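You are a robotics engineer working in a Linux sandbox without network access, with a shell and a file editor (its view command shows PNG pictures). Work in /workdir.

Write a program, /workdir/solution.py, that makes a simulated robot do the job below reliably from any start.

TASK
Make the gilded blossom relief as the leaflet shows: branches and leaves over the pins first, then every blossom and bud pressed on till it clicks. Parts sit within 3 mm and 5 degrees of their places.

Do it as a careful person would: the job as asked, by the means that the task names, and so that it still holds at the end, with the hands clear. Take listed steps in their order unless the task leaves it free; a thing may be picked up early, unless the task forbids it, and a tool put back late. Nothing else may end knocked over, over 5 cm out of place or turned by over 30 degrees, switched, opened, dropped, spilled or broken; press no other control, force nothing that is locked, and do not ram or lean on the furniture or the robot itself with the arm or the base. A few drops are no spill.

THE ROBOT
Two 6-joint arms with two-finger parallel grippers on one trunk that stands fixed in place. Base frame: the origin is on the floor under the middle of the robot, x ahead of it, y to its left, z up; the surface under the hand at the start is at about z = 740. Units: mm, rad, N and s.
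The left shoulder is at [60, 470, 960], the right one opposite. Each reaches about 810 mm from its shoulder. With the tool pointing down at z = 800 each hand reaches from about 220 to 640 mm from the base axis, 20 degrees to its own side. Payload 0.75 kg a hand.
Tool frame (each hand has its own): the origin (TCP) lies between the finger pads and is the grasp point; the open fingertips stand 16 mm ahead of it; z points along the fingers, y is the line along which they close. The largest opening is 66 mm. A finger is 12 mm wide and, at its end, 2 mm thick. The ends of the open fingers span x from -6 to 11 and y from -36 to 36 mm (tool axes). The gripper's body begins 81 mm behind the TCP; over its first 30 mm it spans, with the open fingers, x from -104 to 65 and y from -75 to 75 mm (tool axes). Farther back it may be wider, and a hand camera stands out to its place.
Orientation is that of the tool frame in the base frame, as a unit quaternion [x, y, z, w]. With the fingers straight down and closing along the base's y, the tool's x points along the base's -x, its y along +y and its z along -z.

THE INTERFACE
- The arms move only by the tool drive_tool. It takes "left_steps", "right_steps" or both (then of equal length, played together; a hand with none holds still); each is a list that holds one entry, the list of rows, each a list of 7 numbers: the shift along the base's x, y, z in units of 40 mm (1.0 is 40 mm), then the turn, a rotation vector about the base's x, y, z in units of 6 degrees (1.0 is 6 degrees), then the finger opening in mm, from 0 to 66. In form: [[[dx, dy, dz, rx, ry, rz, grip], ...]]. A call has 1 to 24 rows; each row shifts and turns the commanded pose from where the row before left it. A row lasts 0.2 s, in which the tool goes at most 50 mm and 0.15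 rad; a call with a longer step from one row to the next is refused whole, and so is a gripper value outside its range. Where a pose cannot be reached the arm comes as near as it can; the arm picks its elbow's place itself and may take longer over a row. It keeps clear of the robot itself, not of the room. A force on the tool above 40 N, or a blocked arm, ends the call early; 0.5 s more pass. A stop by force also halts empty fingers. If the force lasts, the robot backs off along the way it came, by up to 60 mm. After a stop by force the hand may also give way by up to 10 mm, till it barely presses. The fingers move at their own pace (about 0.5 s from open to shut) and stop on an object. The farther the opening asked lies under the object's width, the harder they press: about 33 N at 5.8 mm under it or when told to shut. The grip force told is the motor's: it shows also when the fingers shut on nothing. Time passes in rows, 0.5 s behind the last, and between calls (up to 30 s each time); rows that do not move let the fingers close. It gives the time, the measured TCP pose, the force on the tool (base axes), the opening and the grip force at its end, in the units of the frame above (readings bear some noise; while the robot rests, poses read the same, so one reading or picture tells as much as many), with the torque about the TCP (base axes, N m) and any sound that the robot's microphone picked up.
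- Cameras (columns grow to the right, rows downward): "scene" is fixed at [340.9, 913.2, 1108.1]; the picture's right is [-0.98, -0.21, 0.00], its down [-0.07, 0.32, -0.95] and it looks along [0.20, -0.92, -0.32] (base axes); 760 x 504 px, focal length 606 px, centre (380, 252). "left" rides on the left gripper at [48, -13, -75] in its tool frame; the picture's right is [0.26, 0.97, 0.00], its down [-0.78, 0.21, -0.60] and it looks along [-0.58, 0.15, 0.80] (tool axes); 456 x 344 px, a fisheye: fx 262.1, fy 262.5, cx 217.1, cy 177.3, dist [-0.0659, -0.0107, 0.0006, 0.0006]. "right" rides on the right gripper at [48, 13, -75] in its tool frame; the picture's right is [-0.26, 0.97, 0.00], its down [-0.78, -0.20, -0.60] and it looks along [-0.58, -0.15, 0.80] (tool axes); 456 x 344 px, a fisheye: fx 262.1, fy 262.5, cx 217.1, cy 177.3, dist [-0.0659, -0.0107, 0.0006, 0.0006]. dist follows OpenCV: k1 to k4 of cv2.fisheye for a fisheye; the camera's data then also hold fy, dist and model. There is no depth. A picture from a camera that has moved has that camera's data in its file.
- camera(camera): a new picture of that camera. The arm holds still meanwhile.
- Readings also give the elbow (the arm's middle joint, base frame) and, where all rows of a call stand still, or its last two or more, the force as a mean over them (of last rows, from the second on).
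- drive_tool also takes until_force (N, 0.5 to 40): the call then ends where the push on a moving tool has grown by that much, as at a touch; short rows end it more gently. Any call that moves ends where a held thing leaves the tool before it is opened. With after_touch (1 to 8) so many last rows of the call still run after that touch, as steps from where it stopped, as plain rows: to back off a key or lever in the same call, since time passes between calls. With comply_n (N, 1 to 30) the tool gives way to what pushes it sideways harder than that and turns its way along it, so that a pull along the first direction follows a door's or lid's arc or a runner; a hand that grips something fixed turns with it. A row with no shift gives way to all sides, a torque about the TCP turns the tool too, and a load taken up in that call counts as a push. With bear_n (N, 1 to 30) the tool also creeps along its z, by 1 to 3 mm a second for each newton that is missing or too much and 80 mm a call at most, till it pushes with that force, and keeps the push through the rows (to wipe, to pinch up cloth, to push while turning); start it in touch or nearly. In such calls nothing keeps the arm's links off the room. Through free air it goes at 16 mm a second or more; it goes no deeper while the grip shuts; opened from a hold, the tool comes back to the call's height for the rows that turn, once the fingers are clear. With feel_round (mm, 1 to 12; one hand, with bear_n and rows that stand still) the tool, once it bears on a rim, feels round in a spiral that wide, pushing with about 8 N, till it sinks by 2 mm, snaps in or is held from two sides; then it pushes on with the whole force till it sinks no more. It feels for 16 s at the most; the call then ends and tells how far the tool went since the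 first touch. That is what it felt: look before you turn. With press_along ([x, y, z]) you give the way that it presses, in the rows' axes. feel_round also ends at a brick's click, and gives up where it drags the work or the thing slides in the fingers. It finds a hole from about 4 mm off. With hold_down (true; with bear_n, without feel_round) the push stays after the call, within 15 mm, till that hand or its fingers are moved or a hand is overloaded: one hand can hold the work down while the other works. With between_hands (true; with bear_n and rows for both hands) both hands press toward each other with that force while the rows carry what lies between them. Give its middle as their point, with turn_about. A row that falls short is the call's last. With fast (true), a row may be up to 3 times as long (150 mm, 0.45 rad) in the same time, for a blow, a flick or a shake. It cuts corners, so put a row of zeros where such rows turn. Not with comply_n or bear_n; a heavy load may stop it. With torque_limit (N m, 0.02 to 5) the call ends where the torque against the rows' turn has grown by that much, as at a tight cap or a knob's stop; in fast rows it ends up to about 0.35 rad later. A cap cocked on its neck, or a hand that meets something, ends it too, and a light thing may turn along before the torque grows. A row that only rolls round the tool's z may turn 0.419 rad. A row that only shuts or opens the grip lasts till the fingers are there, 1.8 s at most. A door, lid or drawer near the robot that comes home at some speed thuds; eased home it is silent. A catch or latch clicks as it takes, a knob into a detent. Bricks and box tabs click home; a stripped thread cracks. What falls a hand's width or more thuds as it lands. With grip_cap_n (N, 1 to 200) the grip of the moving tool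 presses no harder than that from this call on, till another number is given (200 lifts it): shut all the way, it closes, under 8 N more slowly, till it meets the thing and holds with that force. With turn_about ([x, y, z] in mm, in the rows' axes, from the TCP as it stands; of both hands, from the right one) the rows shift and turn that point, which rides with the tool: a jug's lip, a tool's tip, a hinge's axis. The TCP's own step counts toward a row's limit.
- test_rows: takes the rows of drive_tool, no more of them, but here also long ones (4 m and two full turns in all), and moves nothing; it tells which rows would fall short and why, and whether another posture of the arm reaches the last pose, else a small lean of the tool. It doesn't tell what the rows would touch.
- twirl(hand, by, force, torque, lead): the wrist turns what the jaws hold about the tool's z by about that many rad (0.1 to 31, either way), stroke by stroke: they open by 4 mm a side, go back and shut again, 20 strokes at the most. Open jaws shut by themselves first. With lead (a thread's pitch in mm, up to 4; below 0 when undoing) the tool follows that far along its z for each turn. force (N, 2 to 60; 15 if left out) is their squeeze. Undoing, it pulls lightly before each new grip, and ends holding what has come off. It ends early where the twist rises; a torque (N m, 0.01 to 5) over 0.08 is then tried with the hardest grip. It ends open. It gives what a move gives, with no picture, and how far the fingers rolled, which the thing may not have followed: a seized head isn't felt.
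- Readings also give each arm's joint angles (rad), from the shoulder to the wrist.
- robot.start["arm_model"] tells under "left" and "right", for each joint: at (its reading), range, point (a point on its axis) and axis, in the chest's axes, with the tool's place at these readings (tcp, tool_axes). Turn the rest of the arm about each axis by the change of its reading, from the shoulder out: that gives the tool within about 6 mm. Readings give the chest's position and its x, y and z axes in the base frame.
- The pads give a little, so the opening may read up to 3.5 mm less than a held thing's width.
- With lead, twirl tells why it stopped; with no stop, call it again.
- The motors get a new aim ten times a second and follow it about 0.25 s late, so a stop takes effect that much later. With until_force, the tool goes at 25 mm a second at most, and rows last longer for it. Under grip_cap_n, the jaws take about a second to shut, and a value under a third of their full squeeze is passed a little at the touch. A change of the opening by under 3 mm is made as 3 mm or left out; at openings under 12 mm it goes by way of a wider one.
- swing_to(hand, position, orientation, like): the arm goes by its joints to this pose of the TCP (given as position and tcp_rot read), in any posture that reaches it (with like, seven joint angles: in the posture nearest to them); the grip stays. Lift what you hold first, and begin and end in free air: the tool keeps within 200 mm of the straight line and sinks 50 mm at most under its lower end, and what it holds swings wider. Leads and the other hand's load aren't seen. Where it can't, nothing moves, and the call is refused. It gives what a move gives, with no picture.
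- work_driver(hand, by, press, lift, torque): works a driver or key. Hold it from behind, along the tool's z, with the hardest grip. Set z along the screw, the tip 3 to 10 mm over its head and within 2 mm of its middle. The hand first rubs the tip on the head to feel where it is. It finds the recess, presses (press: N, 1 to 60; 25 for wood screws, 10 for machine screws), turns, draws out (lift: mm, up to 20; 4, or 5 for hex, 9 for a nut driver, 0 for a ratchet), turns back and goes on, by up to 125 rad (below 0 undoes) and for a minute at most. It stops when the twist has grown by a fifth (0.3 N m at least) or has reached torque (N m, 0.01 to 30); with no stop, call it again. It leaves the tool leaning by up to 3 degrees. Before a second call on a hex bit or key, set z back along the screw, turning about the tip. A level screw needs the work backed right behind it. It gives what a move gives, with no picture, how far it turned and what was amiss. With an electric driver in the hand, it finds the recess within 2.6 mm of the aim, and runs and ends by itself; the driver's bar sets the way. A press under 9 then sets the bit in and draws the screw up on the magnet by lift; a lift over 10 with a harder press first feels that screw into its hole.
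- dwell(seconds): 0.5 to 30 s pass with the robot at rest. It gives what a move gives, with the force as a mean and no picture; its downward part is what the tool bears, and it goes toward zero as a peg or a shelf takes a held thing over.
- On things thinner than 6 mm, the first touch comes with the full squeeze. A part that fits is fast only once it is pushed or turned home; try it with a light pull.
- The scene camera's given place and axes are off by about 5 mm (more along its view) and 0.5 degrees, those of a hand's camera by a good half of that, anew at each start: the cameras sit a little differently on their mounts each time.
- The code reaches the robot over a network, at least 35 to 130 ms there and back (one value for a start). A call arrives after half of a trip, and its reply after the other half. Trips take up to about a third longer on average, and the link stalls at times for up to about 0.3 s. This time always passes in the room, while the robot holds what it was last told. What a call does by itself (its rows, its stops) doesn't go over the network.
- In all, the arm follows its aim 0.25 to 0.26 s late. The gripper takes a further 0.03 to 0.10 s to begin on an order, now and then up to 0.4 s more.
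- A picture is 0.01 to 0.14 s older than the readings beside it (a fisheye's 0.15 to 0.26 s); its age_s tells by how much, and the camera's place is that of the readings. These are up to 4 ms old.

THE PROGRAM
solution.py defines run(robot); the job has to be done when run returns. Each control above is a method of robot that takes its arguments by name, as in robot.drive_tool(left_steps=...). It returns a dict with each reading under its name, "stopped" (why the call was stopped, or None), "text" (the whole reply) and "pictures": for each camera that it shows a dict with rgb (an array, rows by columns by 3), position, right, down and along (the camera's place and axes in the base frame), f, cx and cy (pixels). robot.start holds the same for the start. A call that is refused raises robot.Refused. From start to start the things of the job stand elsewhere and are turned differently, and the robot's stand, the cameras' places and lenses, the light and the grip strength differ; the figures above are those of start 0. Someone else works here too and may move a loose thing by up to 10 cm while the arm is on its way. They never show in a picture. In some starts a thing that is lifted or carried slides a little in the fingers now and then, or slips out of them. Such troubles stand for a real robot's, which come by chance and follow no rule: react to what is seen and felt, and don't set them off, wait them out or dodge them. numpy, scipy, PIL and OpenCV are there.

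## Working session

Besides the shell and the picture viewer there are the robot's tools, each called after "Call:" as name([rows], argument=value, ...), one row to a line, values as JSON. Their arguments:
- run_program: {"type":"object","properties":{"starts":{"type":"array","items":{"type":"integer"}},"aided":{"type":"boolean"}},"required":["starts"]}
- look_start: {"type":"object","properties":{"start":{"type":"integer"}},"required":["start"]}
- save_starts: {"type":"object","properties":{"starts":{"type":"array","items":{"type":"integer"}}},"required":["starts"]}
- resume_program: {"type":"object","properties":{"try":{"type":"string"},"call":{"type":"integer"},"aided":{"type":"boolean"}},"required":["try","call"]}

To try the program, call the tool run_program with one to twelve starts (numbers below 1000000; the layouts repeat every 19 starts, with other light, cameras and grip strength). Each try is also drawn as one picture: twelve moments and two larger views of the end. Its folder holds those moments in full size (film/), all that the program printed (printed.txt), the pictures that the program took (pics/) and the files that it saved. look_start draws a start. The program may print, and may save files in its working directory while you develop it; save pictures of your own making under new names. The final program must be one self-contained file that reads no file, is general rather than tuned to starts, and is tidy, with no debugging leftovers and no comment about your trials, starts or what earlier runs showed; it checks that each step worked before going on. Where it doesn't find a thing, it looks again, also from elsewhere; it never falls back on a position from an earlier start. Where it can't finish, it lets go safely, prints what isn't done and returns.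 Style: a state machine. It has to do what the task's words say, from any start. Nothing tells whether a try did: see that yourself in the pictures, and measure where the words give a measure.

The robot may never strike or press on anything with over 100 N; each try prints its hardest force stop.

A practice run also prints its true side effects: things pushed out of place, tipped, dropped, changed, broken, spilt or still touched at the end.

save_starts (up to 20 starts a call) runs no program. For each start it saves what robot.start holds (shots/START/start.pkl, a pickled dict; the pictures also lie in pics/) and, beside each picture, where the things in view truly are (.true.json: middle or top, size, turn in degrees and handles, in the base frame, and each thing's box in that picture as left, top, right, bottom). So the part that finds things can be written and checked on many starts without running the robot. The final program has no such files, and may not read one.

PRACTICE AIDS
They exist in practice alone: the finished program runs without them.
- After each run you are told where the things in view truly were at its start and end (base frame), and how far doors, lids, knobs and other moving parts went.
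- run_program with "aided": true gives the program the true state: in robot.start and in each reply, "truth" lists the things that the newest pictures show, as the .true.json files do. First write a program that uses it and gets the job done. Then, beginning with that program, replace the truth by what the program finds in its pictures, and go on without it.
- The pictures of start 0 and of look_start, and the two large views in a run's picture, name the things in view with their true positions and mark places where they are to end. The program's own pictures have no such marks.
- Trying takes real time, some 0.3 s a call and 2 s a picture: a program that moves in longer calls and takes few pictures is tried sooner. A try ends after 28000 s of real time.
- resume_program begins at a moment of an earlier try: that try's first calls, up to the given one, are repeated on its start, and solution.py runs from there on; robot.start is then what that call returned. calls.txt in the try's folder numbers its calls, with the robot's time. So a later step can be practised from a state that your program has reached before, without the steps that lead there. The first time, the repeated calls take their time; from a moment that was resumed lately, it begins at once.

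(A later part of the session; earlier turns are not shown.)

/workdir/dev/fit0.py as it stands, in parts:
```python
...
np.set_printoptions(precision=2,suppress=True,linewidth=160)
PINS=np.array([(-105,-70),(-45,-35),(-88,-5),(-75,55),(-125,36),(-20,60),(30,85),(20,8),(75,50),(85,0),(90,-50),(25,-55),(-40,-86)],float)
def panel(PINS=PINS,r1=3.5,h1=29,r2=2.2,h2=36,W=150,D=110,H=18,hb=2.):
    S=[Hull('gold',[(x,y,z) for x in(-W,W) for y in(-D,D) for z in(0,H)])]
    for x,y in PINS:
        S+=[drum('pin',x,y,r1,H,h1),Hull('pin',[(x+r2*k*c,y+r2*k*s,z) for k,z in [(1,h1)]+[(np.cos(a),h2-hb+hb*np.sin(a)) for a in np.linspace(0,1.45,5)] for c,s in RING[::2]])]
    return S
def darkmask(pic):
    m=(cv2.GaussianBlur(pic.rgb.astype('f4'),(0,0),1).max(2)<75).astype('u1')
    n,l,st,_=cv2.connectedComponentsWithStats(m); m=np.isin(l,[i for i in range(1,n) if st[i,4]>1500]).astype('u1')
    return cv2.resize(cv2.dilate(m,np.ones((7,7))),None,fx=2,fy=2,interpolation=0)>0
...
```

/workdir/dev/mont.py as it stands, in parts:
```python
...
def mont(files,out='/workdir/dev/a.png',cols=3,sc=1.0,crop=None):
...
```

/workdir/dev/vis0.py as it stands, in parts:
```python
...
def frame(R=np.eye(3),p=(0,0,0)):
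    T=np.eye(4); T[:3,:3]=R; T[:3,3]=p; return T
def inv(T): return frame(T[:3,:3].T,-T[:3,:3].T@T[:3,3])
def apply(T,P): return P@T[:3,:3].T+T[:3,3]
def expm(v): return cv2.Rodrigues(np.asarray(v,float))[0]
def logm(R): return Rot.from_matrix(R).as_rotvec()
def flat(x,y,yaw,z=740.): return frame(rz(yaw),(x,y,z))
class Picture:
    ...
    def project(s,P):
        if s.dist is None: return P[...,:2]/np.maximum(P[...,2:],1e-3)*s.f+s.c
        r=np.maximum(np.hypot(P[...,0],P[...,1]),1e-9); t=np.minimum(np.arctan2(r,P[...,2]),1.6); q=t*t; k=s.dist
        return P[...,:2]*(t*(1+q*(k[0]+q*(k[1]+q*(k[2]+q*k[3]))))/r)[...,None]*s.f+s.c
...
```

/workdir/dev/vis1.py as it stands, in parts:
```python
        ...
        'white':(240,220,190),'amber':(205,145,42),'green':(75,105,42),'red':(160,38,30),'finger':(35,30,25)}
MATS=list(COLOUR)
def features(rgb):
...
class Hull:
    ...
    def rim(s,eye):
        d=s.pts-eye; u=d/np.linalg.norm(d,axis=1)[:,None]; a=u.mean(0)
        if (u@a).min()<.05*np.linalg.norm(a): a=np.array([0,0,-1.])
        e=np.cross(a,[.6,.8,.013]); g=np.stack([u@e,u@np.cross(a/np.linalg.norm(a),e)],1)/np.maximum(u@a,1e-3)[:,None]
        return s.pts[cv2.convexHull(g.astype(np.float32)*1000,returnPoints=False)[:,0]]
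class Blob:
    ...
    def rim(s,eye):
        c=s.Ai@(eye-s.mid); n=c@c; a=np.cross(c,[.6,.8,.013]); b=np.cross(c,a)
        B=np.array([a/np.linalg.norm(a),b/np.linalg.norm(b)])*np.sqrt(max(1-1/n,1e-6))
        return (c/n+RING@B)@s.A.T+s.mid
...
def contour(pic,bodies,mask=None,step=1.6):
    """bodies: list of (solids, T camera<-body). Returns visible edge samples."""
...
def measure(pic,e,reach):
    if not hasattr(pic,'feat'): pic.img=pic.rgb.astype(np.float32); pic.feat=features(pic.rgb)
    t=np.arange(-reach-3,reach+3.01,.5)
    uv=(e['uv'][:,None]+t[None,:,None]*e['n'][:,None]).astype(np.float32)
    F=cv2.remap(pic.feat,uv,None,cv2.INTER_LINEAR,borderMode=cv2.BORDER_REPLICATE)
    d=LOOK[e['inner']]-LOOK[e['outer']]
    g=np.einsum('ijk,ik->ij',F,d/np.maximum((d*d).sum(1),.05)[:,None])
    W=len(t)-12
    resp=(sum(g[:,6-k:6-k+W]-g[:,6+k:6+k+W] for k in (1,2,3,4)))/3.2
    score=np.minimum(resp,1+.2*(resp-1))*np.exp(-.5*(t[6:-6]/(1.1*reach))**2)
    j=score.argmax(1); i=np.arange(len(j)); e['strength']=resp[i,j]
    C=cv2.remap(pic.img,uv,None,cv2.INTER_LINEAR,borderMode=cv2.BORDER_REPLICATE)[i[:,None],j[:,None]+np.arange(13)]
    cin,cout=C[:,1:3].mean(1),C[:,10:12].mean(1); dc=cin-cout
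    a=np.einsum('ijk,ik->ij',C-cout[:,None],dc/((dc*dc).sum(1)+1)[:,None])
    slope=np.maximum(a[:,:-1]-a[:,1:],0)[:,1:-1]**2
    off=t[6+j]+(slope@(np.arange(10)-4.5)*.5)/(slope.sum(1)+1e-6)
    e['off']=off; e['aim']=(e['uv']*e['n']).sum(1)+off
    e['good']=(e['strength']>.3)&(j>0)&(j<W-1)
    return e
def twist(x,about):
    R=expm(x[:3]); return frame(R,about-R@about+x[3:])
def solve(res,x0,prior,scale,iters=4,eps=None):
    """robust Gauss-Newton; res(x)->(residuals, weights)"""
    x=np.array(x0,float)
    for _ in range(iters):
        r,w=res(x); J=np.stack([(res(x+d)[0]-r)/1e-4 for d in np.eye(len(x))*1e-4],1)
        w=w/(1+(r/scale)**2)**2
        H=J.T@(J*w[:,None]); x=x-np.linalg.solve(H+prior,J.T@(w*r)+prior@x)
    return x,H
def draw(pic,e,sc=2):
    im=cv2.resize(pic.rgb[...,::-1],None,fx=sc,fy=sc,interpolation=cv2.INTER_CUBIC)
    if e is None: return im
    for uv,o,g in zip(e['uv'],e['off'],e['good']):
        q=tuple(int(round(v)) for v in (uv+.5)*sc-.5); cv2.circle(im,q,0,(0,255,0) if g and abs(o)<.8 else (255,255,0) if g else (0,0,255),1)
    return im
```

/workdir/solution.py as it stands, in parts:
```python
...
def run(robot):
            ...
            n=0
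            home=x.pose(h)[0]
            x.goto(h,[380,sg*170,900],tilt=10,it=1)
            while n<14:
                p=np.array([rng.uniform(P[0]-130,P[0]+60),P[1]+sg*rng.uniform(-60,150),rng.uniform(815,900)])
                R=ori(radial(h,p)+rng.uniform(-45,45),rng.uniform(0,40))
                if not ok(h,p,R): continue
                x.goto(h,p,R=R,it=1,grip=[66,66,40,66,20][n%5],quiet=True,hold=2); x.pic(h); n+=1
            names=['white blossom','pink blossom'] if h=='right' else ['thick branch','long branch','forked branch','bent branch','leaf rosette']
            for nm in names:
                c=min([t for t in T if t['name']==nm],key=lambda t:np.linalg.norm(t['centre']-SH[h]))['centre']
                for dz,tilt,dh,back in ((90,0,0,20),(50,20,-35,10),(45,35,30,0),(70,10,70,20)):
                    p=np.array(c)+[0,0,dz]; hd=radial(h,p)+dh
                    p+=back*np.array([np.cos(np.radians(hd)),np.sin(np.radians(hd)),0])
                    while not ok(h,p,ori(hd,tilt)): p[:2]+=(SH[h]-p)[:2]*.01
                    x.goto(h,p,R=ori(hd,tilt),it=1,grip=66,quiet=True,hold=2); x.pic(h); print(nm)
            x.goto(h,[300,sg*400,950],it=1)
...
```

View /workdir/dev/a.png

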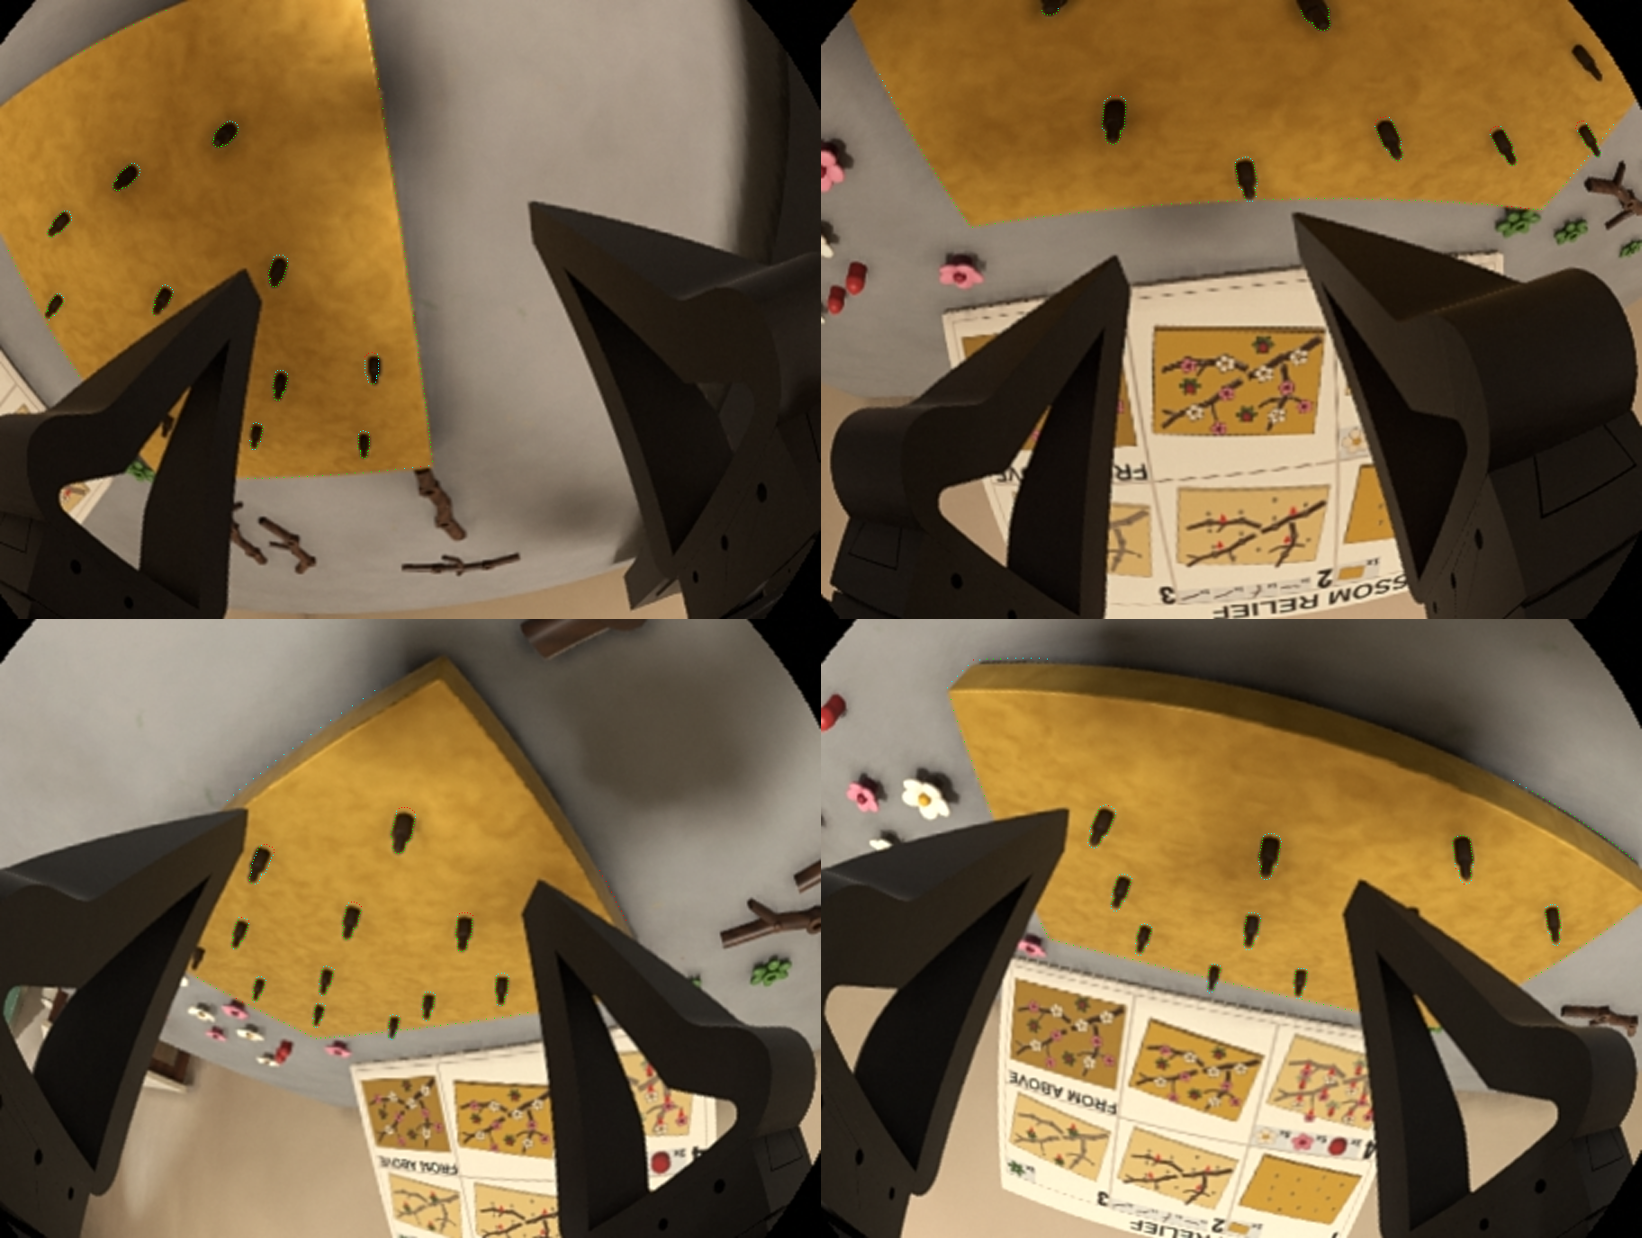

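```bash
cd /workdir; cat > dev/ba.py <<'E'
from vis1 import *
def outline(pic,s,T,step=.7):
    P=s.rim(inv(T)[:3,3]); P=np.vstack([P,P[:1]]); Q=apply(T,P); Q/=np.linalg.norm(Q,axis=1)[:,None]
    L=np.concatenate([[0],np.cumsum(np.linalg.norm(np.diff(Q,axis=0),axis=1)+1e-9)])*pic.f[0]
    t=np.linspace(0,L[-1],min(600,max(24,int(L[-1]/step))),endpoint=False)
    uv=pic.project(apply(T,np.stack([np.interp(t,L,P[:,i]) for i in range(3)],1)))
    t=np.roll(uv,-1,0)-np.roll(uv,1,0); n=np.stack([t[:,1],-t[:,0]],1); n/=np.linalg.norm(n,axis=1)[:,None]+1e-9
    return uv,n*np.sign((n*(uv-uv.mean(0))).sum())
def dist(pic,s,T,pts):
    uv,n=outline(pic,s,T); j=((pts[:,None]-uv[None])**2).sum(2).argmin(1)
    return ((uv[j]-pts)*n[j]).sum(1)
def same(a,b): return (np.array_equal(a.pts,b.pts) if isinstance(a,Hull) else np.array_equal(a.A,b.A) and np.array_equal(a.mid,b.mid))
def bundle(build,par,sig,views,sched=(3,2,2),wfun=None,verbose=True,extra=None):
    """views: dicts pic,T(cam<-body),mask,prior(6x6 about body origin in cam axes or None),T0. par dict, sig dict of free ones."""
    names=[k for k in par if k in sig]; p0=dict(par); par=dict(par); par.setdefault('bias',0.)
    for reach in sched:
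        S=build(par); h=.06
        Sd=[[build({**par,k:par[k]+d}) for d in(h,-h)] for k in names]
        ch=[[i for i in range(len(S)) if not same(S[i],s[0][i])] for s in Sd]
        A=np.diag([1/sig[k]**2 for k in names]); b=A@np.array([par[k]-p0[k] for k in names]); keep=[]; rs=[]
        for v in views:
            pic,T=v['pic'],v['T']; e=contour(pic,[(S,T)]+v.get('others',[]),v['mask'])
            if e is None or (e['body']==0).sum()<15: continue
            e={k:x[e['body']==0] for k,x in e.items()}; e=measure(pic,e,reach); v['e']=e
            pts=e['uv']+e['off'][:,None]*e['n']; r=par['bias']-e['off']
            w=e['good']/(1+(r/(.35*reach))**2)**2/.8**2*(wfun(e) if wfun else 1); rs.append(r[e['good']])
            Js=np.zeros((len(r),len(names)))
            for j,k in enumerate(names):
                if k=='bias': Js[:,j]=1
                for i in ch[j]:
                    m=e['solid']==i
                    if m.any(): Js[m,j]=(dist(pic,Sd[j][0][i],T,pts[m])-dist(pic,Sd[j][1][i],T,pts[m]))/(2*h)
            f=lambda x:(pic.project(apply(T@twist(x,np.zeros(3)),e['P']))*e['n']).sum(1)
            Jp=np.stack([(f(d)-f(-d))/2e-4 for d in np.eye(6)*1e-4],1)
            Hp=Jp.T@(Jp*w[:,None])+np.eye(6)*1e-3; gp=Jp.T@(w*r)
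            if 'prior' in v:
                D=inv(v['T0'])@T; x=np.r_[logm(D[:3,:3]),D[:3,3]]; Hp=Hp+v['prior']; gp=gp+v['prior']@x
            B=Js.T@(Jp*w[:,None]); Hi=np.linalg.inv(Hp)
            A+=Js.T@(Js*w[:,None])-B@Hi@B.T; b+=Js.T@(w*r)-B@Hi@gp; keep.append((v,Hi,B,gp)); v['H']=Hp
        d=-np.linalg.solve(A,b) if names else np.zeros(0)
        for k,x in zip(names,d): par[k]+=x
        for v,Hi,B,gp in keep: v['T']=v['T']@twist(-Hi@(gp+B.T@d),np.zeros(3))
        rs=np.concatenate(rs)
        if verbose: print('reach',reach,'views',len(keep),'n',len(rs),'mad',round(float(np.median(abs(rs)))*1.48,3))
    if names and verbose:
        sd=np.sqrt(np.diag(np.linalg.inv(A))); print(', '.join(f'{k}={par[k]:.2f}({s:.2f})' for k,s in zip(names,sd)))
    return par
E
cat > dev/fit1.py <<'E'
from fit0 import *; from ba import *
out=pickle.load(open('/workdir/dev/fit0.pkl','rb'))
for shift in (0,-.5,.5):
  V=[]
  for run,l,Tc,q in out:
    p=Picture(l[3]['pictures'][l[1]]); p.c=p.c+shift; V.append(dict(pic=p,T=Tc,mask=darkmask(p),run=run,l=l))
  par=dict(r1=3.5,h1=29,r2=2.2,h2=36,H=18,hb=2.,bias=0.,W=150,D=110)
  sig={k:1. for k in par}; del sig['W']
  for i,q in enumerate(PINS): par[f'x{i}'],par[f'y{i}']=q; sig[f'x{i}']=sig[f'y{i}']=2
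  def build(p): return panel([(p[f'x{i}'],p[f'y{i}']) for i in range(13)],**{k:p[k] for k in 'r1 h1 r2 h2 H hb W D'.split()})
  par=bundle(build,par,sig,V,sched=(3,2,2,2))
  if shift==-.5: pickle.dump([(v['run'],v['l'],v['T'],v['H']) for v in V],open('/workdir/dev/fit1.pkl','wb')); mont([draw(V[i]['pic'],V[i]['e'],6)[200:1100,600:2100] for i in (2,15)],cols=1,sc=.7)
E
cd dev; time python3 fit1.py
```

```text
reach 3 views 56 n 19834 mad 0.461
reach 2 views 56 n 19371 mad 0.21
reach 2 views 56 n 19264 mad 0.177
reach 2 views 56 n 19219 mad 0.169
r1=3.65(0.02), h1=28.24(0.09), r2=2.43(0.03), h2=35.63(0.10), H=19.71(0.09), hb=3.02(0.15), bias=-0.35(0.02), D=109.70(0.04), x0=-105.21(0.07), y0=-70.09(0.07), x1=-44.99(0.06), y1=-35.02(0.05), x2=-88.11(0.06), y2=-4.94(0.06), x3=-75.03(0.06), y3=55.19(0.06), x4=-125.18(0.06), y4=36.16(0.07), x5=-19.85(0.05), y5=60.19(0.06), x6=30.32(0.05), y6=85.25(0.07), x7=20.22(0.05), y7=8.05(0.05), x8=75.37(0.05), y8=50.13(0.06), x9=85.31(0.05), y9=0.04(0.06), x10=90.27(0.06), y10=-50.03(0.06), x11=25.18(0.07), y11=-55.05(0.05), x12=-40.03(0.08), y12=-87.12(0.05)
reach 3 views 56 n 19558 mad 0.864
reach 2 views 56 n 19288 mad 0.222
reach 2 views 56 n 19212 mad 0.178
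reach 2 views 56 n 19215 mad 0.172
r1=3.66(0.02), h1=28.15(0.09), r2=2.45(0.03), h2=35.61(0.10), H=19.69(0.09), hb=3.13(0.15), bias=-0.35(0.02), D=109.69(0.04), x0=-105.16(0.07), y0=-70.09(0.07), x1=-44.90(0.06), y1=-35.03(0.05), x2=-88.03(0.06), y2=-4.96(0.06), x3=-74.97(0.06), y3=55.17(0.06), x4=-125.14(0.06), y4=36.15(0.07), x5=-19.78(0.05), y5=60.15(0.06), x6=30.38(0.05), y6=85.20(0.07), x7=20.29(0.05), y7=8.02(0.05), x8=75.42(0.05), y8=50.11(0.06), x9=85.36(0.05), y9=0.03(0.06), x10=90.31(0.06), y10=-50.02(0.06), x11=25.25(0.07), y11=-55.04(0.05), x12=-39.96(0.08), y12=-87.12(0.06)
reach 3 views 56 n 19744 mad 0.861
reach 2 views 56 n 19409 mad 0.224
reach 2 views 56 n 19290 mad 0.182
reach 2 views 56 n 19257 mad 0.173
r1=3.65(0.02), h1=28.33(0.09), r2=2.42(0.03), h2=35.61(0.10), H=19.68(0.09), hb=2.93(0.15), bias=-0.35(0.03), D=109.71(0.04), x0=-105.25(0.07), y0=-70.09(0.07), x1=-45.07(0.06), y1=-35.01(0.05), x2=-88.17(0.06), y2=-4.93(0.06), x3=-75.10(0.06), y3=55.21(0.06), x4=-125.22(0.06), y4=36.15(0.07), x5=-19.92(0.05), y5=60.22(0.06), x6=30.26(0.05), y6=85.28(0.07), x7=20.14(0.06), y7=8.07(0.05), x8=75.32(0.05), y8=50.16(0.06), x9=85.27(0.05), y9=0.05(0.06), x10=90.23(0.06), y10=-50.04(0.06), x11=25.11(0.07), y11=-55.04(0.05), x12=-40.10(0.08), y12=-87.12(0.05)
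real	0m50.009s
user	0m48.706s
sys	0m1.240s
```

View /workdir/dev/a.png

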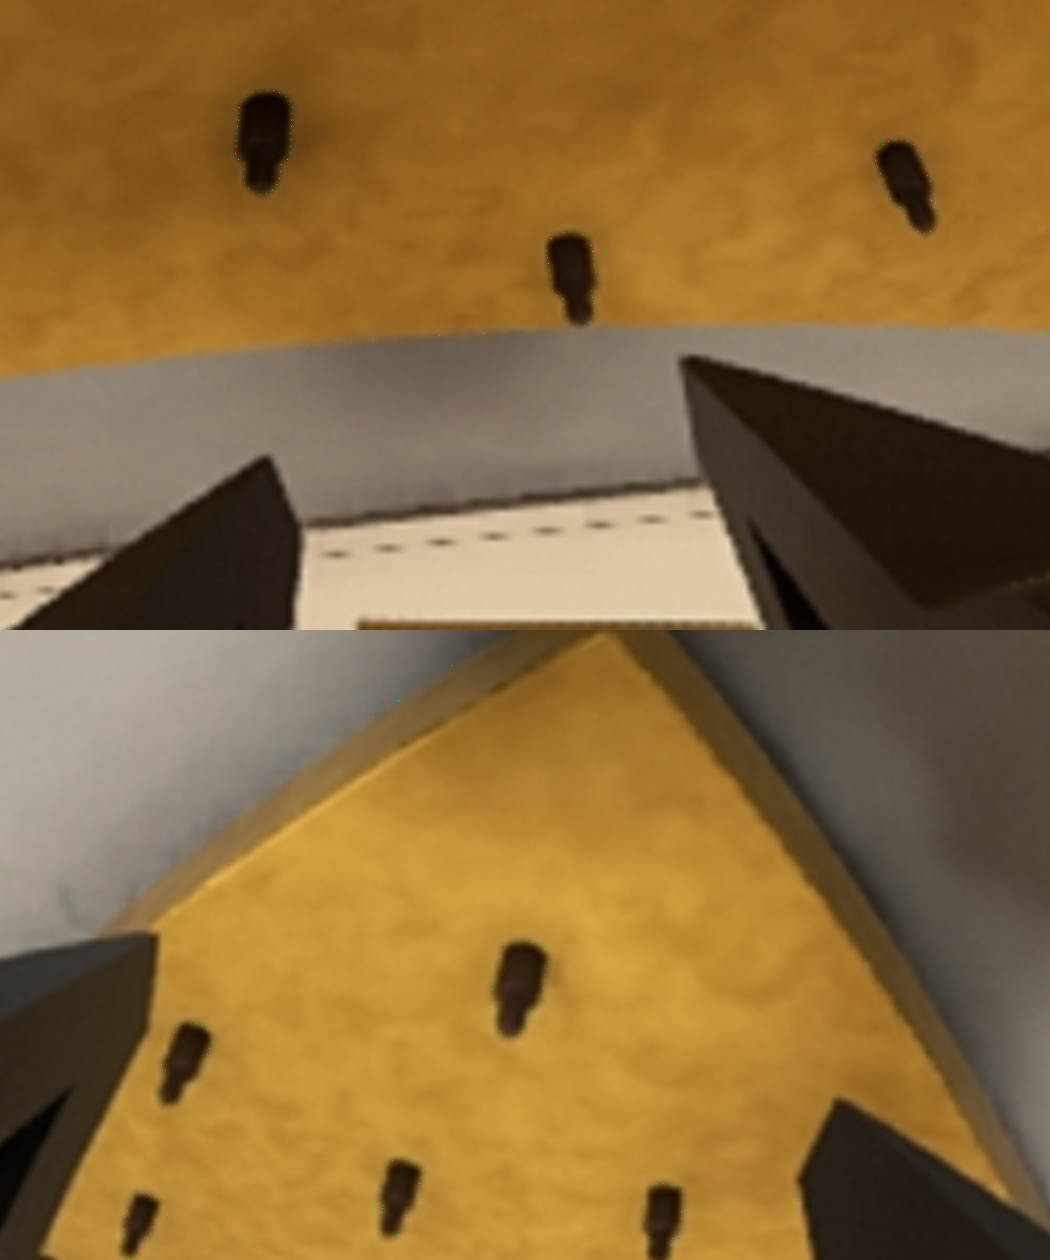

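```bash
cd /workdir/dev; sed -i 's/pic.img=pic.rgb.astype(np.float32);/pic.img=(pic.rgb.astype(np.float32)\/255)**GAMMA*255;/; s/^MATS=list(COLOUR)/MATS=list(COLOUR); GAMMA=2.2/; s/(dc\*dc).sum(1)+1)/(dc*dc).sum(1)+.01)/' vis1.py
sed -i 's/(-40,-86)/(-40,-87)/; s/r1=3.5,h1=29,r2=2.2,h2=36,W=150,D=110,H=18,hb=2./r1=3.6,h1=28.5,r2=2.4,h2=36,W=150,D=110,H=20,hb=2.4/' fit0.py
cat > fit1.py <<'E'
from fit0 import *; from ba import *
import vis1
out=pickle.load(open('/workdir/dev/fit0.pkl','rb'))
for g in (1.6,2.2):
  vis1.GAMMA=g
  V=[]
  for run,l,Tc,q in out:
    p=Picture(l[3]['pictures'][l[1]]); V.append(dict(pic=p,T=Tc,mask=darkmask(p),run=run,l=l))
  par=dict(r1=3.5,h1=29,r2=2.2,h2=36,H=20,hb=2.,bias=0.,W=150,D=110)
  sig={k:1. for k in par}; del sig['H']
  def build(p): return panel(PINS,**{k:p[k] for k in 'r1 h1 r2 h2 H hb W D'.split()})
  par=bundle(build,par,sig,V,sched=(4,3,2,2,2))
pickle.dump([(v['run'],v['l'],v['T'],v['H']) for v in V],open('/workdir/dev/fit1.pkl','wb'))
E
python3 fit1.py
cat > kin0.py <<'E'
from vis0 import *
class Kin:
    def __init__(s,start,h):
        m=start['arm_model'][h]; J=[0,1,3,4,5,6]; c=np.array([0,0,960.])
        s.q0=np.array(m['at'])[J]; s.ax=np.array(m['axis'])[J]; s.ax/=np.linalg.norm(s.ax,axis=1)[:,None]; s.pt=np.array(m['point'])[J]+c; s.range=np.array(m['range'])[J]
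        u,_,vt=np.linalg.svd(np.array(m['tool_axes']).T); s.T0=frame(u@vt,m['tcp']+c)
    def fk(s,q):
        T=np.eye(4); A=[];P=[]
        for i in range(6):
            A.append(T[:3,:3]@s.ax[i]); P.append(apply(T,s.pt[i]))
            R=expm(s.ax[i]*(q[i]-s.q0[i])); T=T@frame(R,s.pt[i]-R@s.pt[i])
        return T@s.T0,np.array(A),np.array(P)
    def jac(s,q):
        T,A,P=s.fk(q); return T,np.vstack([A.T,np.cross(A,T[:3,3]-P).T])
    def ik(s,T,q):
        q=q.copy()
        for _ in range(8):
            T1,J=s.jac(q); q+=np.linalg.solve(J,np.r_[logm(T[:3,:3]@T1[:3,:3].T),T[:3,3]-T1[:3,3]])
        return q
def Q(r,h): return np.array(r[h+'_joint angles'])[[0,1,3,4,5,6]]
def TP(r,h): return frame(Rot.from_quat(r[h+'_tcp_rot']).as_matrix(),r[h+'_position'])
E
cat > fit2.py <<'E'
import pickle
from kin0 import *
from scipy.optimize import least_squares
from vis1 import twist
np.set_printoptions(precision=2,suppress=True,linewidth=160)
out=pickle.load(open('/workdir/dev/fit1.pkl','rb'))
for run in ('005_start4','005_start6'):
  L=pickle.load(open(f'../runs/{run}/log.pkl','rb')); st=L[0][3]; t=st['truth'][0]
  for h in ('right','left'):
    K=Kin(st,h); D=[(l,T,H) for r,l,T,H in out if r==run and l[1]==h]
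    E=[inv(K.fk(Q(l[2],h))[0])@TP(l[2],h) for l,T,H in D]; print(run,h,'fk err',np.abs([e[:3,3] for e in E]).max(0))
    M=np.array([inv(K.fk(Q(l[2],h))[0])@Picture(l[3]['pictures'][h]).told for l,T,H in D]); print('mount',M[:,:3,3].mean(0),M[:,:3,3].std(0))
    for mode in ('joint','joint+sag','rot','rot+joint'):
      def res(x):
        R=[]
        for l,T,H in D:
            q=Q(l[2],h); told=Picture(l[3]['pictures'][h]).told; T0,A,P=K.fk(q)
            dq=x[3:9]*.01 if 'joint' in mode else np.zeros(6)
            if 'sag' in mode:
                for k,i in enumerate((1,2,3,4)):
                    com=[0,.5*P[2]+.5*P[4],P[4],T0[:3,3]*.5+P[4]*.5,T0[:3,3]*.5+P[4]*.5][i]
                    dq[i]+=x[15+k]*.01*A[i]@np.cross(com-P[i],[0,0,-1])/300
            T1=K.fk(q+dq)[0]
            if 'rot' in mode: T1[:3,:3]=K.fk(q+dq+x[19:25]*.01)[0][:3,:3]
            cam=T1@inv(T0)@told@frame(expm(x[9:12]*.01),x[12:15])
            e=inv(cam)@flat(t['centre'][0]+x[0],t['centre'][1]+x[1],np.radians(t['yaw']+x[2]))@inv(T)
            R.append(np.r_[np.degrees(logm(e[:3,:3]))*5,apply(e,np.array([0,0,100.]))-[0,0,100]])
        res.R=np.array(R)
        return np.r_[res.R.ravel()/.5,x[:3]/.4,x[3:9]/5,x[9:12]/.5,x[12:15]/3,x[15:19]/3,x[19:]/5]
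      s=least_squares(res,np.zeros(25),loss='soft_l1'); res(s.x); x=s.x
      print(' ',mode,'rms',np.sqrt((res.R**2).mean(0))/[5,5,5,1,1,1],'pan',x[:3],'dq',x[3:9]*.573,'cam',x[9:12]*.573,x[12:15],'sag',x[15:19]*.573,'rot',x[19:]*.573)
E
python3 fit2.py
```

```text
reach 4 views 56 n 19045 mad 0.495
reach 3 views 56 n 19207 mad 0.184
reach 2 views 56 n 19169 mad 0.168
reach 2 views 56 n 19179 mad 0.163
reach 2 views 56 n 19190 mad 0.161
r1=3.64(0.02), h1=28.47(0.05), r2=2.44(0.03), h2=35.94(0.06), hb=3.27(0.15), bias=-0.15(0.02), W=149.47(0.04), D=109.26(0.04)
reach 4 views 56 n 19045 mad 0.55
reach 3 views 56 n 19219 mad 0.191
reach 2 views 56 n 19164 mad 0.176
reach 2 views 56 n 19196 mad 0.171
reach 2 views 56 n 19204 mad 0.169
r1=3.65(0.02), h1=28.52(0.05), r2=2.44(0.03), h2=36.00(0.05), hb=3.38(0.15), bias=-0.01(0.02), W=149.30(0.04), D=109.08(0.04)
005_start4 right fk err [0.63 0.6  0.8 ]
mount [ 48.17  12.4  -74.33] [0.44 0.34 0.38]
  joint rms [0.14 0.05 0.11 0.48 0.61 0.44] pan [-0.77 -1.95 -0.03] dq [ 0.23  0.74 -0.63 -1.88  1.73  0.86] cam [-0.16 -0.24 -0.15] [ 0.9  -0.75 -4.3 ] sag [0. 0. 0. 0.] rot [0. 0. 0. 0. 0. 0.]
  joint+sag rms [0.11 0.03 0.12 0.52 0.58 0.46] pan [-0.55 -0.8  -0.02] dq [ 0.3   1.25 -0.8  -1.84  1.82  0.88] cam [-0.04 -0.31 -0.17] [ 0.84 -0.51 -4.74] sag [-0.22 -0.18 -1.63 -0.96] rot [0. 0. 0. 0. 0. 0.]
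  rot rms [0.12 0.04 0.1  1.42 1.23 0.66] pan [ 0.02  2.14 -0.26] dq [ 0.  0.  0. -0. -0.  0.] cam [-0.16 -0.09 -0.07] [ 0.02 -4.45 -1.25] sag [ 0. -0. -0. -0.] rot [-0.26  0.13  0.13 -2.01  1.64  0.71]
  rot+joint rms [0.12 0.04 0.1  0.46 0.36 0.47] pan [-0.34 -0.34 -0.25] dq [ 0.19  0.61 -0.69 -1.31  1.48  0.35] cam [-0.16 -0.09 -0.07] [ 0.56 -2.05 -3.22] sag [-0. -0. -0. -0.] rot [-0.45  0.17  0.17 -0.7   0.16  0.35]
005_start4 left fk err [0.63 0.74 0.54]
mount [ 48.74 -12.86 -73.76] [0.23 0.33 0.27]
  joint rms [0.08 0.06 0.06 0.34 0.43 0.28] pan [ 2.46 -5.16 -0.13] dq [-0.67 -0.4   0.04  3.5  -1.58  2.57] cam [-0.12  0.06  0.02] [ 0.64 -1.11 -0.5 ] sag [0. 0. 0. 0.] rot [0. 0. 0. 0. 0. 0.]
  joint+sag rms [0.08 0.05 0.05 0.31 0.44 0.32] pan [ 2.28 -4.7  -0.12] dq [-0.69 -0.42 -0.3   3.48 -1.62  2.57] cam [-0.14  0.04 -0.  ] [ 0.61 -1.25 -0.47] sag [-0.07  0.55  0.05 -0.13] rot [0. 0. 0. 0. 0. 0.]
  rot rms [0.05 0.07 0.06 1.87 3.22 0.57] pan [0.13 2.85 0.14] dq [-0.  0.  0. -0.  0. -0.] cam [-0.11  0.1   0.01] [ 2.95  2.47 -4.61] sag [ 0. -0.  0. -0.] rot [-0.97 -0.18 -0.18  3.56 -1.61  2.48]
  rot+joint rms [0.05 0.07 0.06 0.35 0.49 0.36] pan [ 1.25 -2.86 -0.03] dq [-0.59 -0.33  0.01  3.11 -1.06  1.25] cam [-0.11  0.08  0.03] [ 1.3  -0.39 -1.75] sag [-0. -0.  0.  0.] rot [-0.23 -0.02 -0.02  0.44 -0.56  1.25]
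005_start6 right fk err [0.86 0.56 0.69]
mount [ 49.11  12.89 -73.42] [0.38 0.27 0.28]
  joint rms [0.12 0.2  0.24 0.24 0.43 0.65] pan [ 0.08  0.11 -0.34] dq [ 0.13 -0.    0.12 -0.2  -0.39 -4.11] cam [-0.5  -0.37 -0.26] [-1.44  4.54  0.92] sag [0. 0. 0. 0.] rot [0. 0. 0. 0. 0. 0.]
  joint+sag rms [0.11 0.2  0.23 0.26 0.4  0.65] pan [ 0.09  0.13 -0.33] dq [ 0.12 -0.16  0.32 -0.22 -0.39 -4.11] cam [-0.43 -0.37 -0.27] [-1.41  4.16  0.96] sag [ 0.11 -0.26 -0.64  0.09] rot [0. 0. 0. 0. 0. 0.]
  rot rms [0.11 0.18 0.21 0.34 0.41 0.64] pan [-0.18 -0.58 -0.4 ] dq [-0.  0.  0.  0.  0.  0.] cam [-0.55 -0.19 -0.16] [-1.22  4.06  0.95] sag [ 0. -0. -0.  0.] rot [-0.39  0.14  0.14 -0.24 -0.45 -4.48]
  rot+joint rms [0.11 0.18 0.21 0.22 0.4  0.64] pan [ 0.03  0.07 -0.4 ] dq [ 0.11  0.08  0.   -0.1  -0.27 -2.25] cam [-0.55 -0.19 -0.15] [-1.68  4.63  0.72] sag [ 0.  0.  0. -0.] rot [-0.5   0.1   0.1  -0.14 -0.18 -2.25]
005_start6 left fk err [0.54 0.54 0.69]
mount [ 48.75 -12.83 -74.02] [0.2  0.33 0.26]
  joint rms [0.06 0.07 0.04 0.31 0.35 0.18] pan [ 1.7  -0.74 -0.4 ] dq [-0.18 -0.2   0.1   0.77 -0.83  1.59] cam [-0.01  0.01 -0.02] [ 0.44 -0.34 -1.16] sag [0. 0. 0. 0.] rot [0. 0. 0. 0. 0. 0.]
  joint+sag rms [0.05 0.08 0.04 0.34 0.22 0.23] pan [ 0.68 -0.47 -0.47] dq [-0.17 -0.82  0.2   0.84 -0.9   1.48] cam [-0.01  0.04  0.01] [ 0.33 -1.2  -0.74] sag [ 0.28  0.21 -0.18  0.22] rot [0. 0. 0. 0. 0. 0.]
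  rot rms [0.05 0.06 0.03 0.3  0.68 0.32] pan [-0.01  1.21 -0.63] dq [-0.  0. -0. -0. -0. -0.] cam [-0.06  0.15  0.08] [ 0.39  1.36 -2.4 ] sag [-0.  0.  0. -0.] rot [ 0.41 -0.04 -0.04  0.82 -0.86  1.88]
  rot+joint rms [0.05 0.06 0.03 0.24 0.27 0.23] pan [ 0.27 -0.2  -0.61] dq [-0.05 -0.16  0.12  0.45 -0.47  0.94] cam [-0.06  0.14  0.09] [ 0.28  0.22 -1.64] sag [ 0. -0. -0. -0.] rot [ 0.45 -0.02 -0.02  0.37 -0.39  0.94]
```

```bash
cd /workdir/dev
cat > data0.py <<'E'
import pickle
from kin0 import *
from fit0 import darkmask
from scipy.optimize import least_squares
from vis1 import *
def camof(K,l,x):
    h=l[1]; q=Q(l[2],h); told=Picture(l[3]['pictures'][h]).told; T0=K.fk(q)[0]
    return K.fk(q+x[3:9]*.01)[0]@inv(T0)@told@frame(expm(x[9:12]*.01),x[12:15])
if __name__=='__main__':
  out=pickle.load(open('/workdir/dev/fit1.pkl','rb')); res_=[]
  for run in ('005_start4','005_start6'):
    L=pickle.load(open(f'../runs/{run}/log.pkl','rb')); st=L[0][3]; t=st['truth'][0]
    truth={}
    for l in L:
        for o in l[3].get('truth',[]):
            if o['name']!='gilded panel': truth[tuple(o['centre'])]=o
    for h in ('right','left'):
      K=Kin(st,h); D=[(l,T,H) for r,l,T,H in out if r==run and l[1]==h]
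      def res(x):
        R=[]
        for l,T,H in D:
            e=inv(camof(K,l,x))@flat(t['centre'][0]+x[0],t['centre'][1]+x[1],np.radians(t['yaw']+x[2]))@inv(T)
            R.append(np.r_[np.degrees(logm(e[:3,:3]))*5,apply(e,np.array([0,0,100.]))-[0,0,100]])
        return np.r_[np.ravel(R)/.5,x[:3]/.1,x[3:9]/5,x[9:12]/.5,x[12:15]/3]
      x=least_squares(res,np.zeros(15),loss='soft_l1').x
      for l in [l for l in L if l[0]=='pic'][:56]:
        if l[1]==h: res_.append(dict(run=run,h=h,d=l[3]['pictures'][h],cam=camof(K,l,x),truth=list(truth.values()),width=l[2][h+'_width'],tool=TP(l[2],h)))
  pickle.dump(res_,open('data0.pkl','wb'))
  print({o['name']:o['size'] for o in truth.values()})
E
python3 data0.py; cat > ortho.py <<'E'
import pickle
from vis1 import *; from mont import mont
D=pickle.load(open('data0.pkl','rb')); o=[]
for nm in ('thick branch','long branch','forked branch','bent branch'):
    c=[]
    for d in D:
        t=[t for t in d['truth'] if t['name']==nm][0]; T=inv(d['cam'])@flat(*t['centre'][:2],np.radians(t['yaw']))
        eye=inv(T)[:3,3]; p=Picture(d['d']); s=np.array(t['size'])/2
        uv=p.project(apply(T,np.array([[a*s[0],b*s[1],0] for a in(-1,1) for b in(-1,1)])))
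        if (uv>-20).all() and (uv[:,0]<476).all() and uv[:,1].max()<170: c.append((np.hypot(*eye[:2])/eye[2],p,T))
    c.sort(key=lambda a:a[0]); _,p,T=c[0]; print(nm,inv(T)[:3,3])
    X,Y=np.meshgrid(np.arange(-85,85,.2),np.arange(80,-80,-.2)); uv=p.project(apply(T,np.stack([X,Y,X*0+4],-1))).astype('f4')
    im=cv2.remap(p.rgb[...,::-1].copy(),uv,None,cv2.INTER_CUBIC)
    for g in range(-80,81,20):
        for k in range(-80,81,20): cv2.drawMarker(im,((g+85)*5,(80-k)*5),(0,255,0),0,7)
        cv2.putText(im,str(g),((g+85)*5,795),0,.4,(0,255,0)); cv2.putText(im,str(g),(0,(80-g)*5),0,.4,(0,255,0))
    o.append(im)
mont(o,cols=2,sc=1)
E
python3 ortho.py
```

```text
{'thick branch': [132.0, 91.0, 9.0], 'long branch': [145.0, 112.0, 9.0], 'forked branch': [78.0, 143.0, 9.0], 'bent branch': [154.0, 44.0, 9.0], 'leaf rosette': [37.0, 37.0, 8.0], 'white blossom': [33.0, 34.0, 14.0], 'pink blossom': [29.0, 29.0, 14.0]}
thick branch [ -0.24205067 -34.42962292 178.63575612]
long branch [187.25436798  90.47936646 227.28190538]
forked branch [ 45.93069044  -7.67322997 145.62593233]
bent branch [ 45.25833705  -4.61739888 169.33497979]
```

View /workdir/dev/a.png

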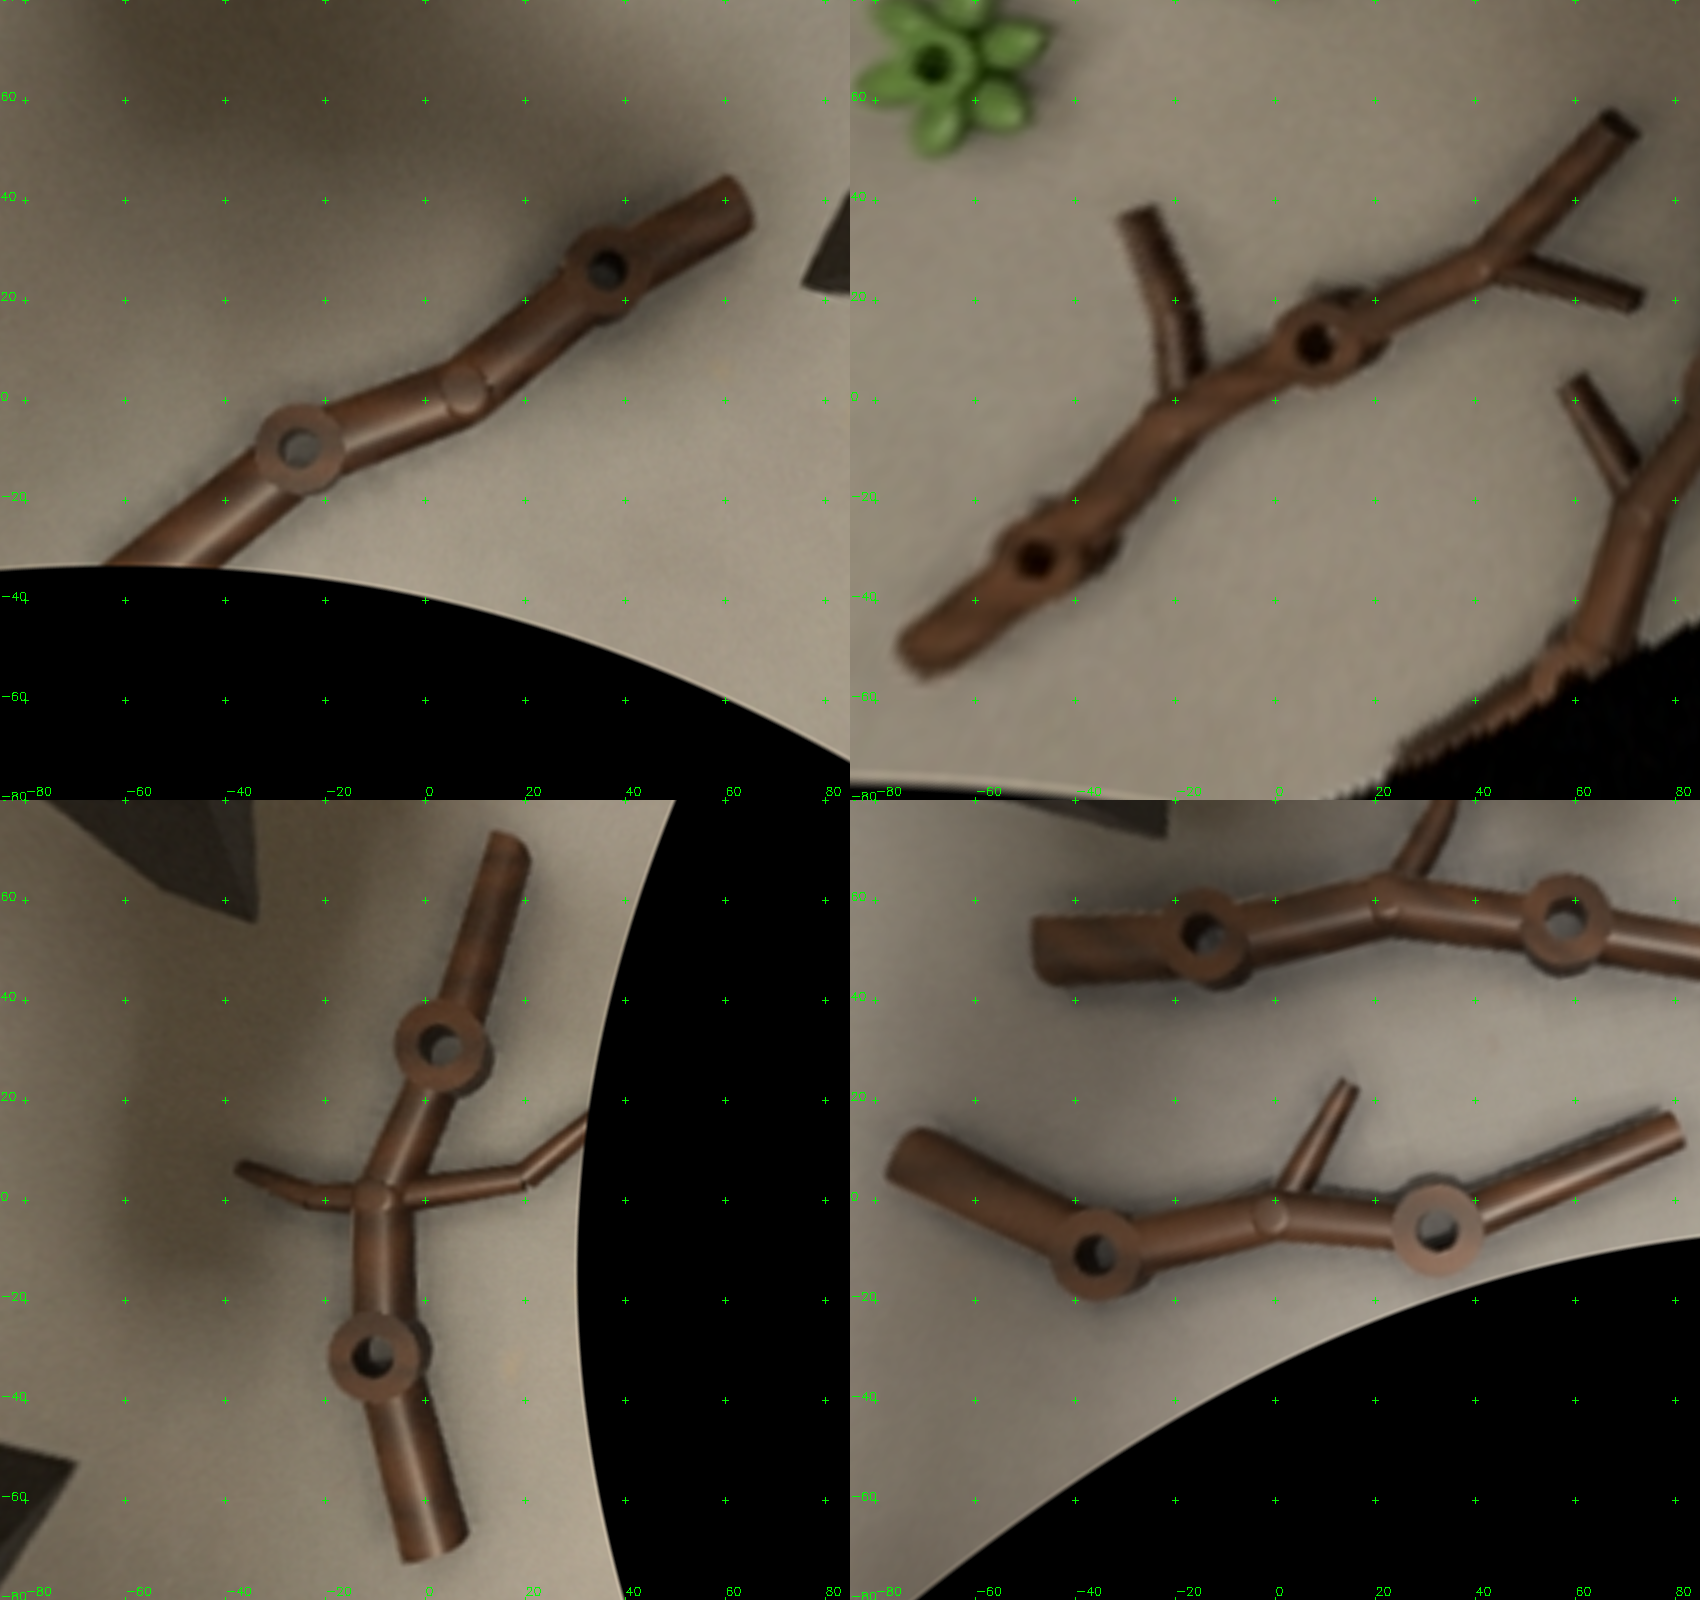

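```bash
cd /workdir/dev; cat > fing.py <<'E'
import pickle
from vis1 import *; from mont import mont; from kin0 import TP; from ba import *
np.set_printoptions(precision=2,suppress=True,linewidth=160)
def fingers(p,w):
    S=[]
    for s in(1,-1):
        S.append(Hull('finger',[(x,s*(w/2+y),p['zt']) for x in(p['xa'],p['xb']) for y in(p['y0'],p['t0'])]+[(x,s*(w/2+y),-35) for x in(p['xc'],p['xd']) for y in(p['y1'],p['y2'])]))
    return S
V=[]
for i in range(19):
    st=pickle.load(open(f'../shots/{i}/start.pkl','rb'))
    for h in('left','right'):
        p=Picture(st['pictures'][h]); V.append(dict(pic=p,T=inv(p.told)@TP(st,h),w=st[h+'_width'],mask=None,h=h))
D=pickle.load(open('data0.pkl','rb'))
if __name__=='__main__':
  par=dict(zt=16,xa=-6,xb=6,y0=0,t0=2,xc=-10,xd=10,y1=0,y2=22)
  o=[]
  for p,T,w in [(V[i]['pic'],V[i]['T'],V[i]['w']) for i in(8,9)]+[(Picture(d['d']),inv(Picture(d['d']).told)@d['tool'],d['width']) for d in (D[2],D[4])]:
    im=cv2.resize((255*(p.rgb[...,::-1]/255)**.55).astype('u1'),None,fx=2,fy=2,interpolation=cv2.INTER_CUBIC)
    for s in fingers(par,w):
        for a in range(8):
            for b in range(a):
                if bin(a^b).count('1')==1: cv2.polylines(im,[((p.project(apply(T,np.linspace(s.pts[a],s.pts[b],20)))+.5)*2).astype('i4')],False,(0,255,0))
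    o.append(im)
  mont(o,cols=2,sc=.85)
E
python3 fing.py
```

```text
(no output)
```

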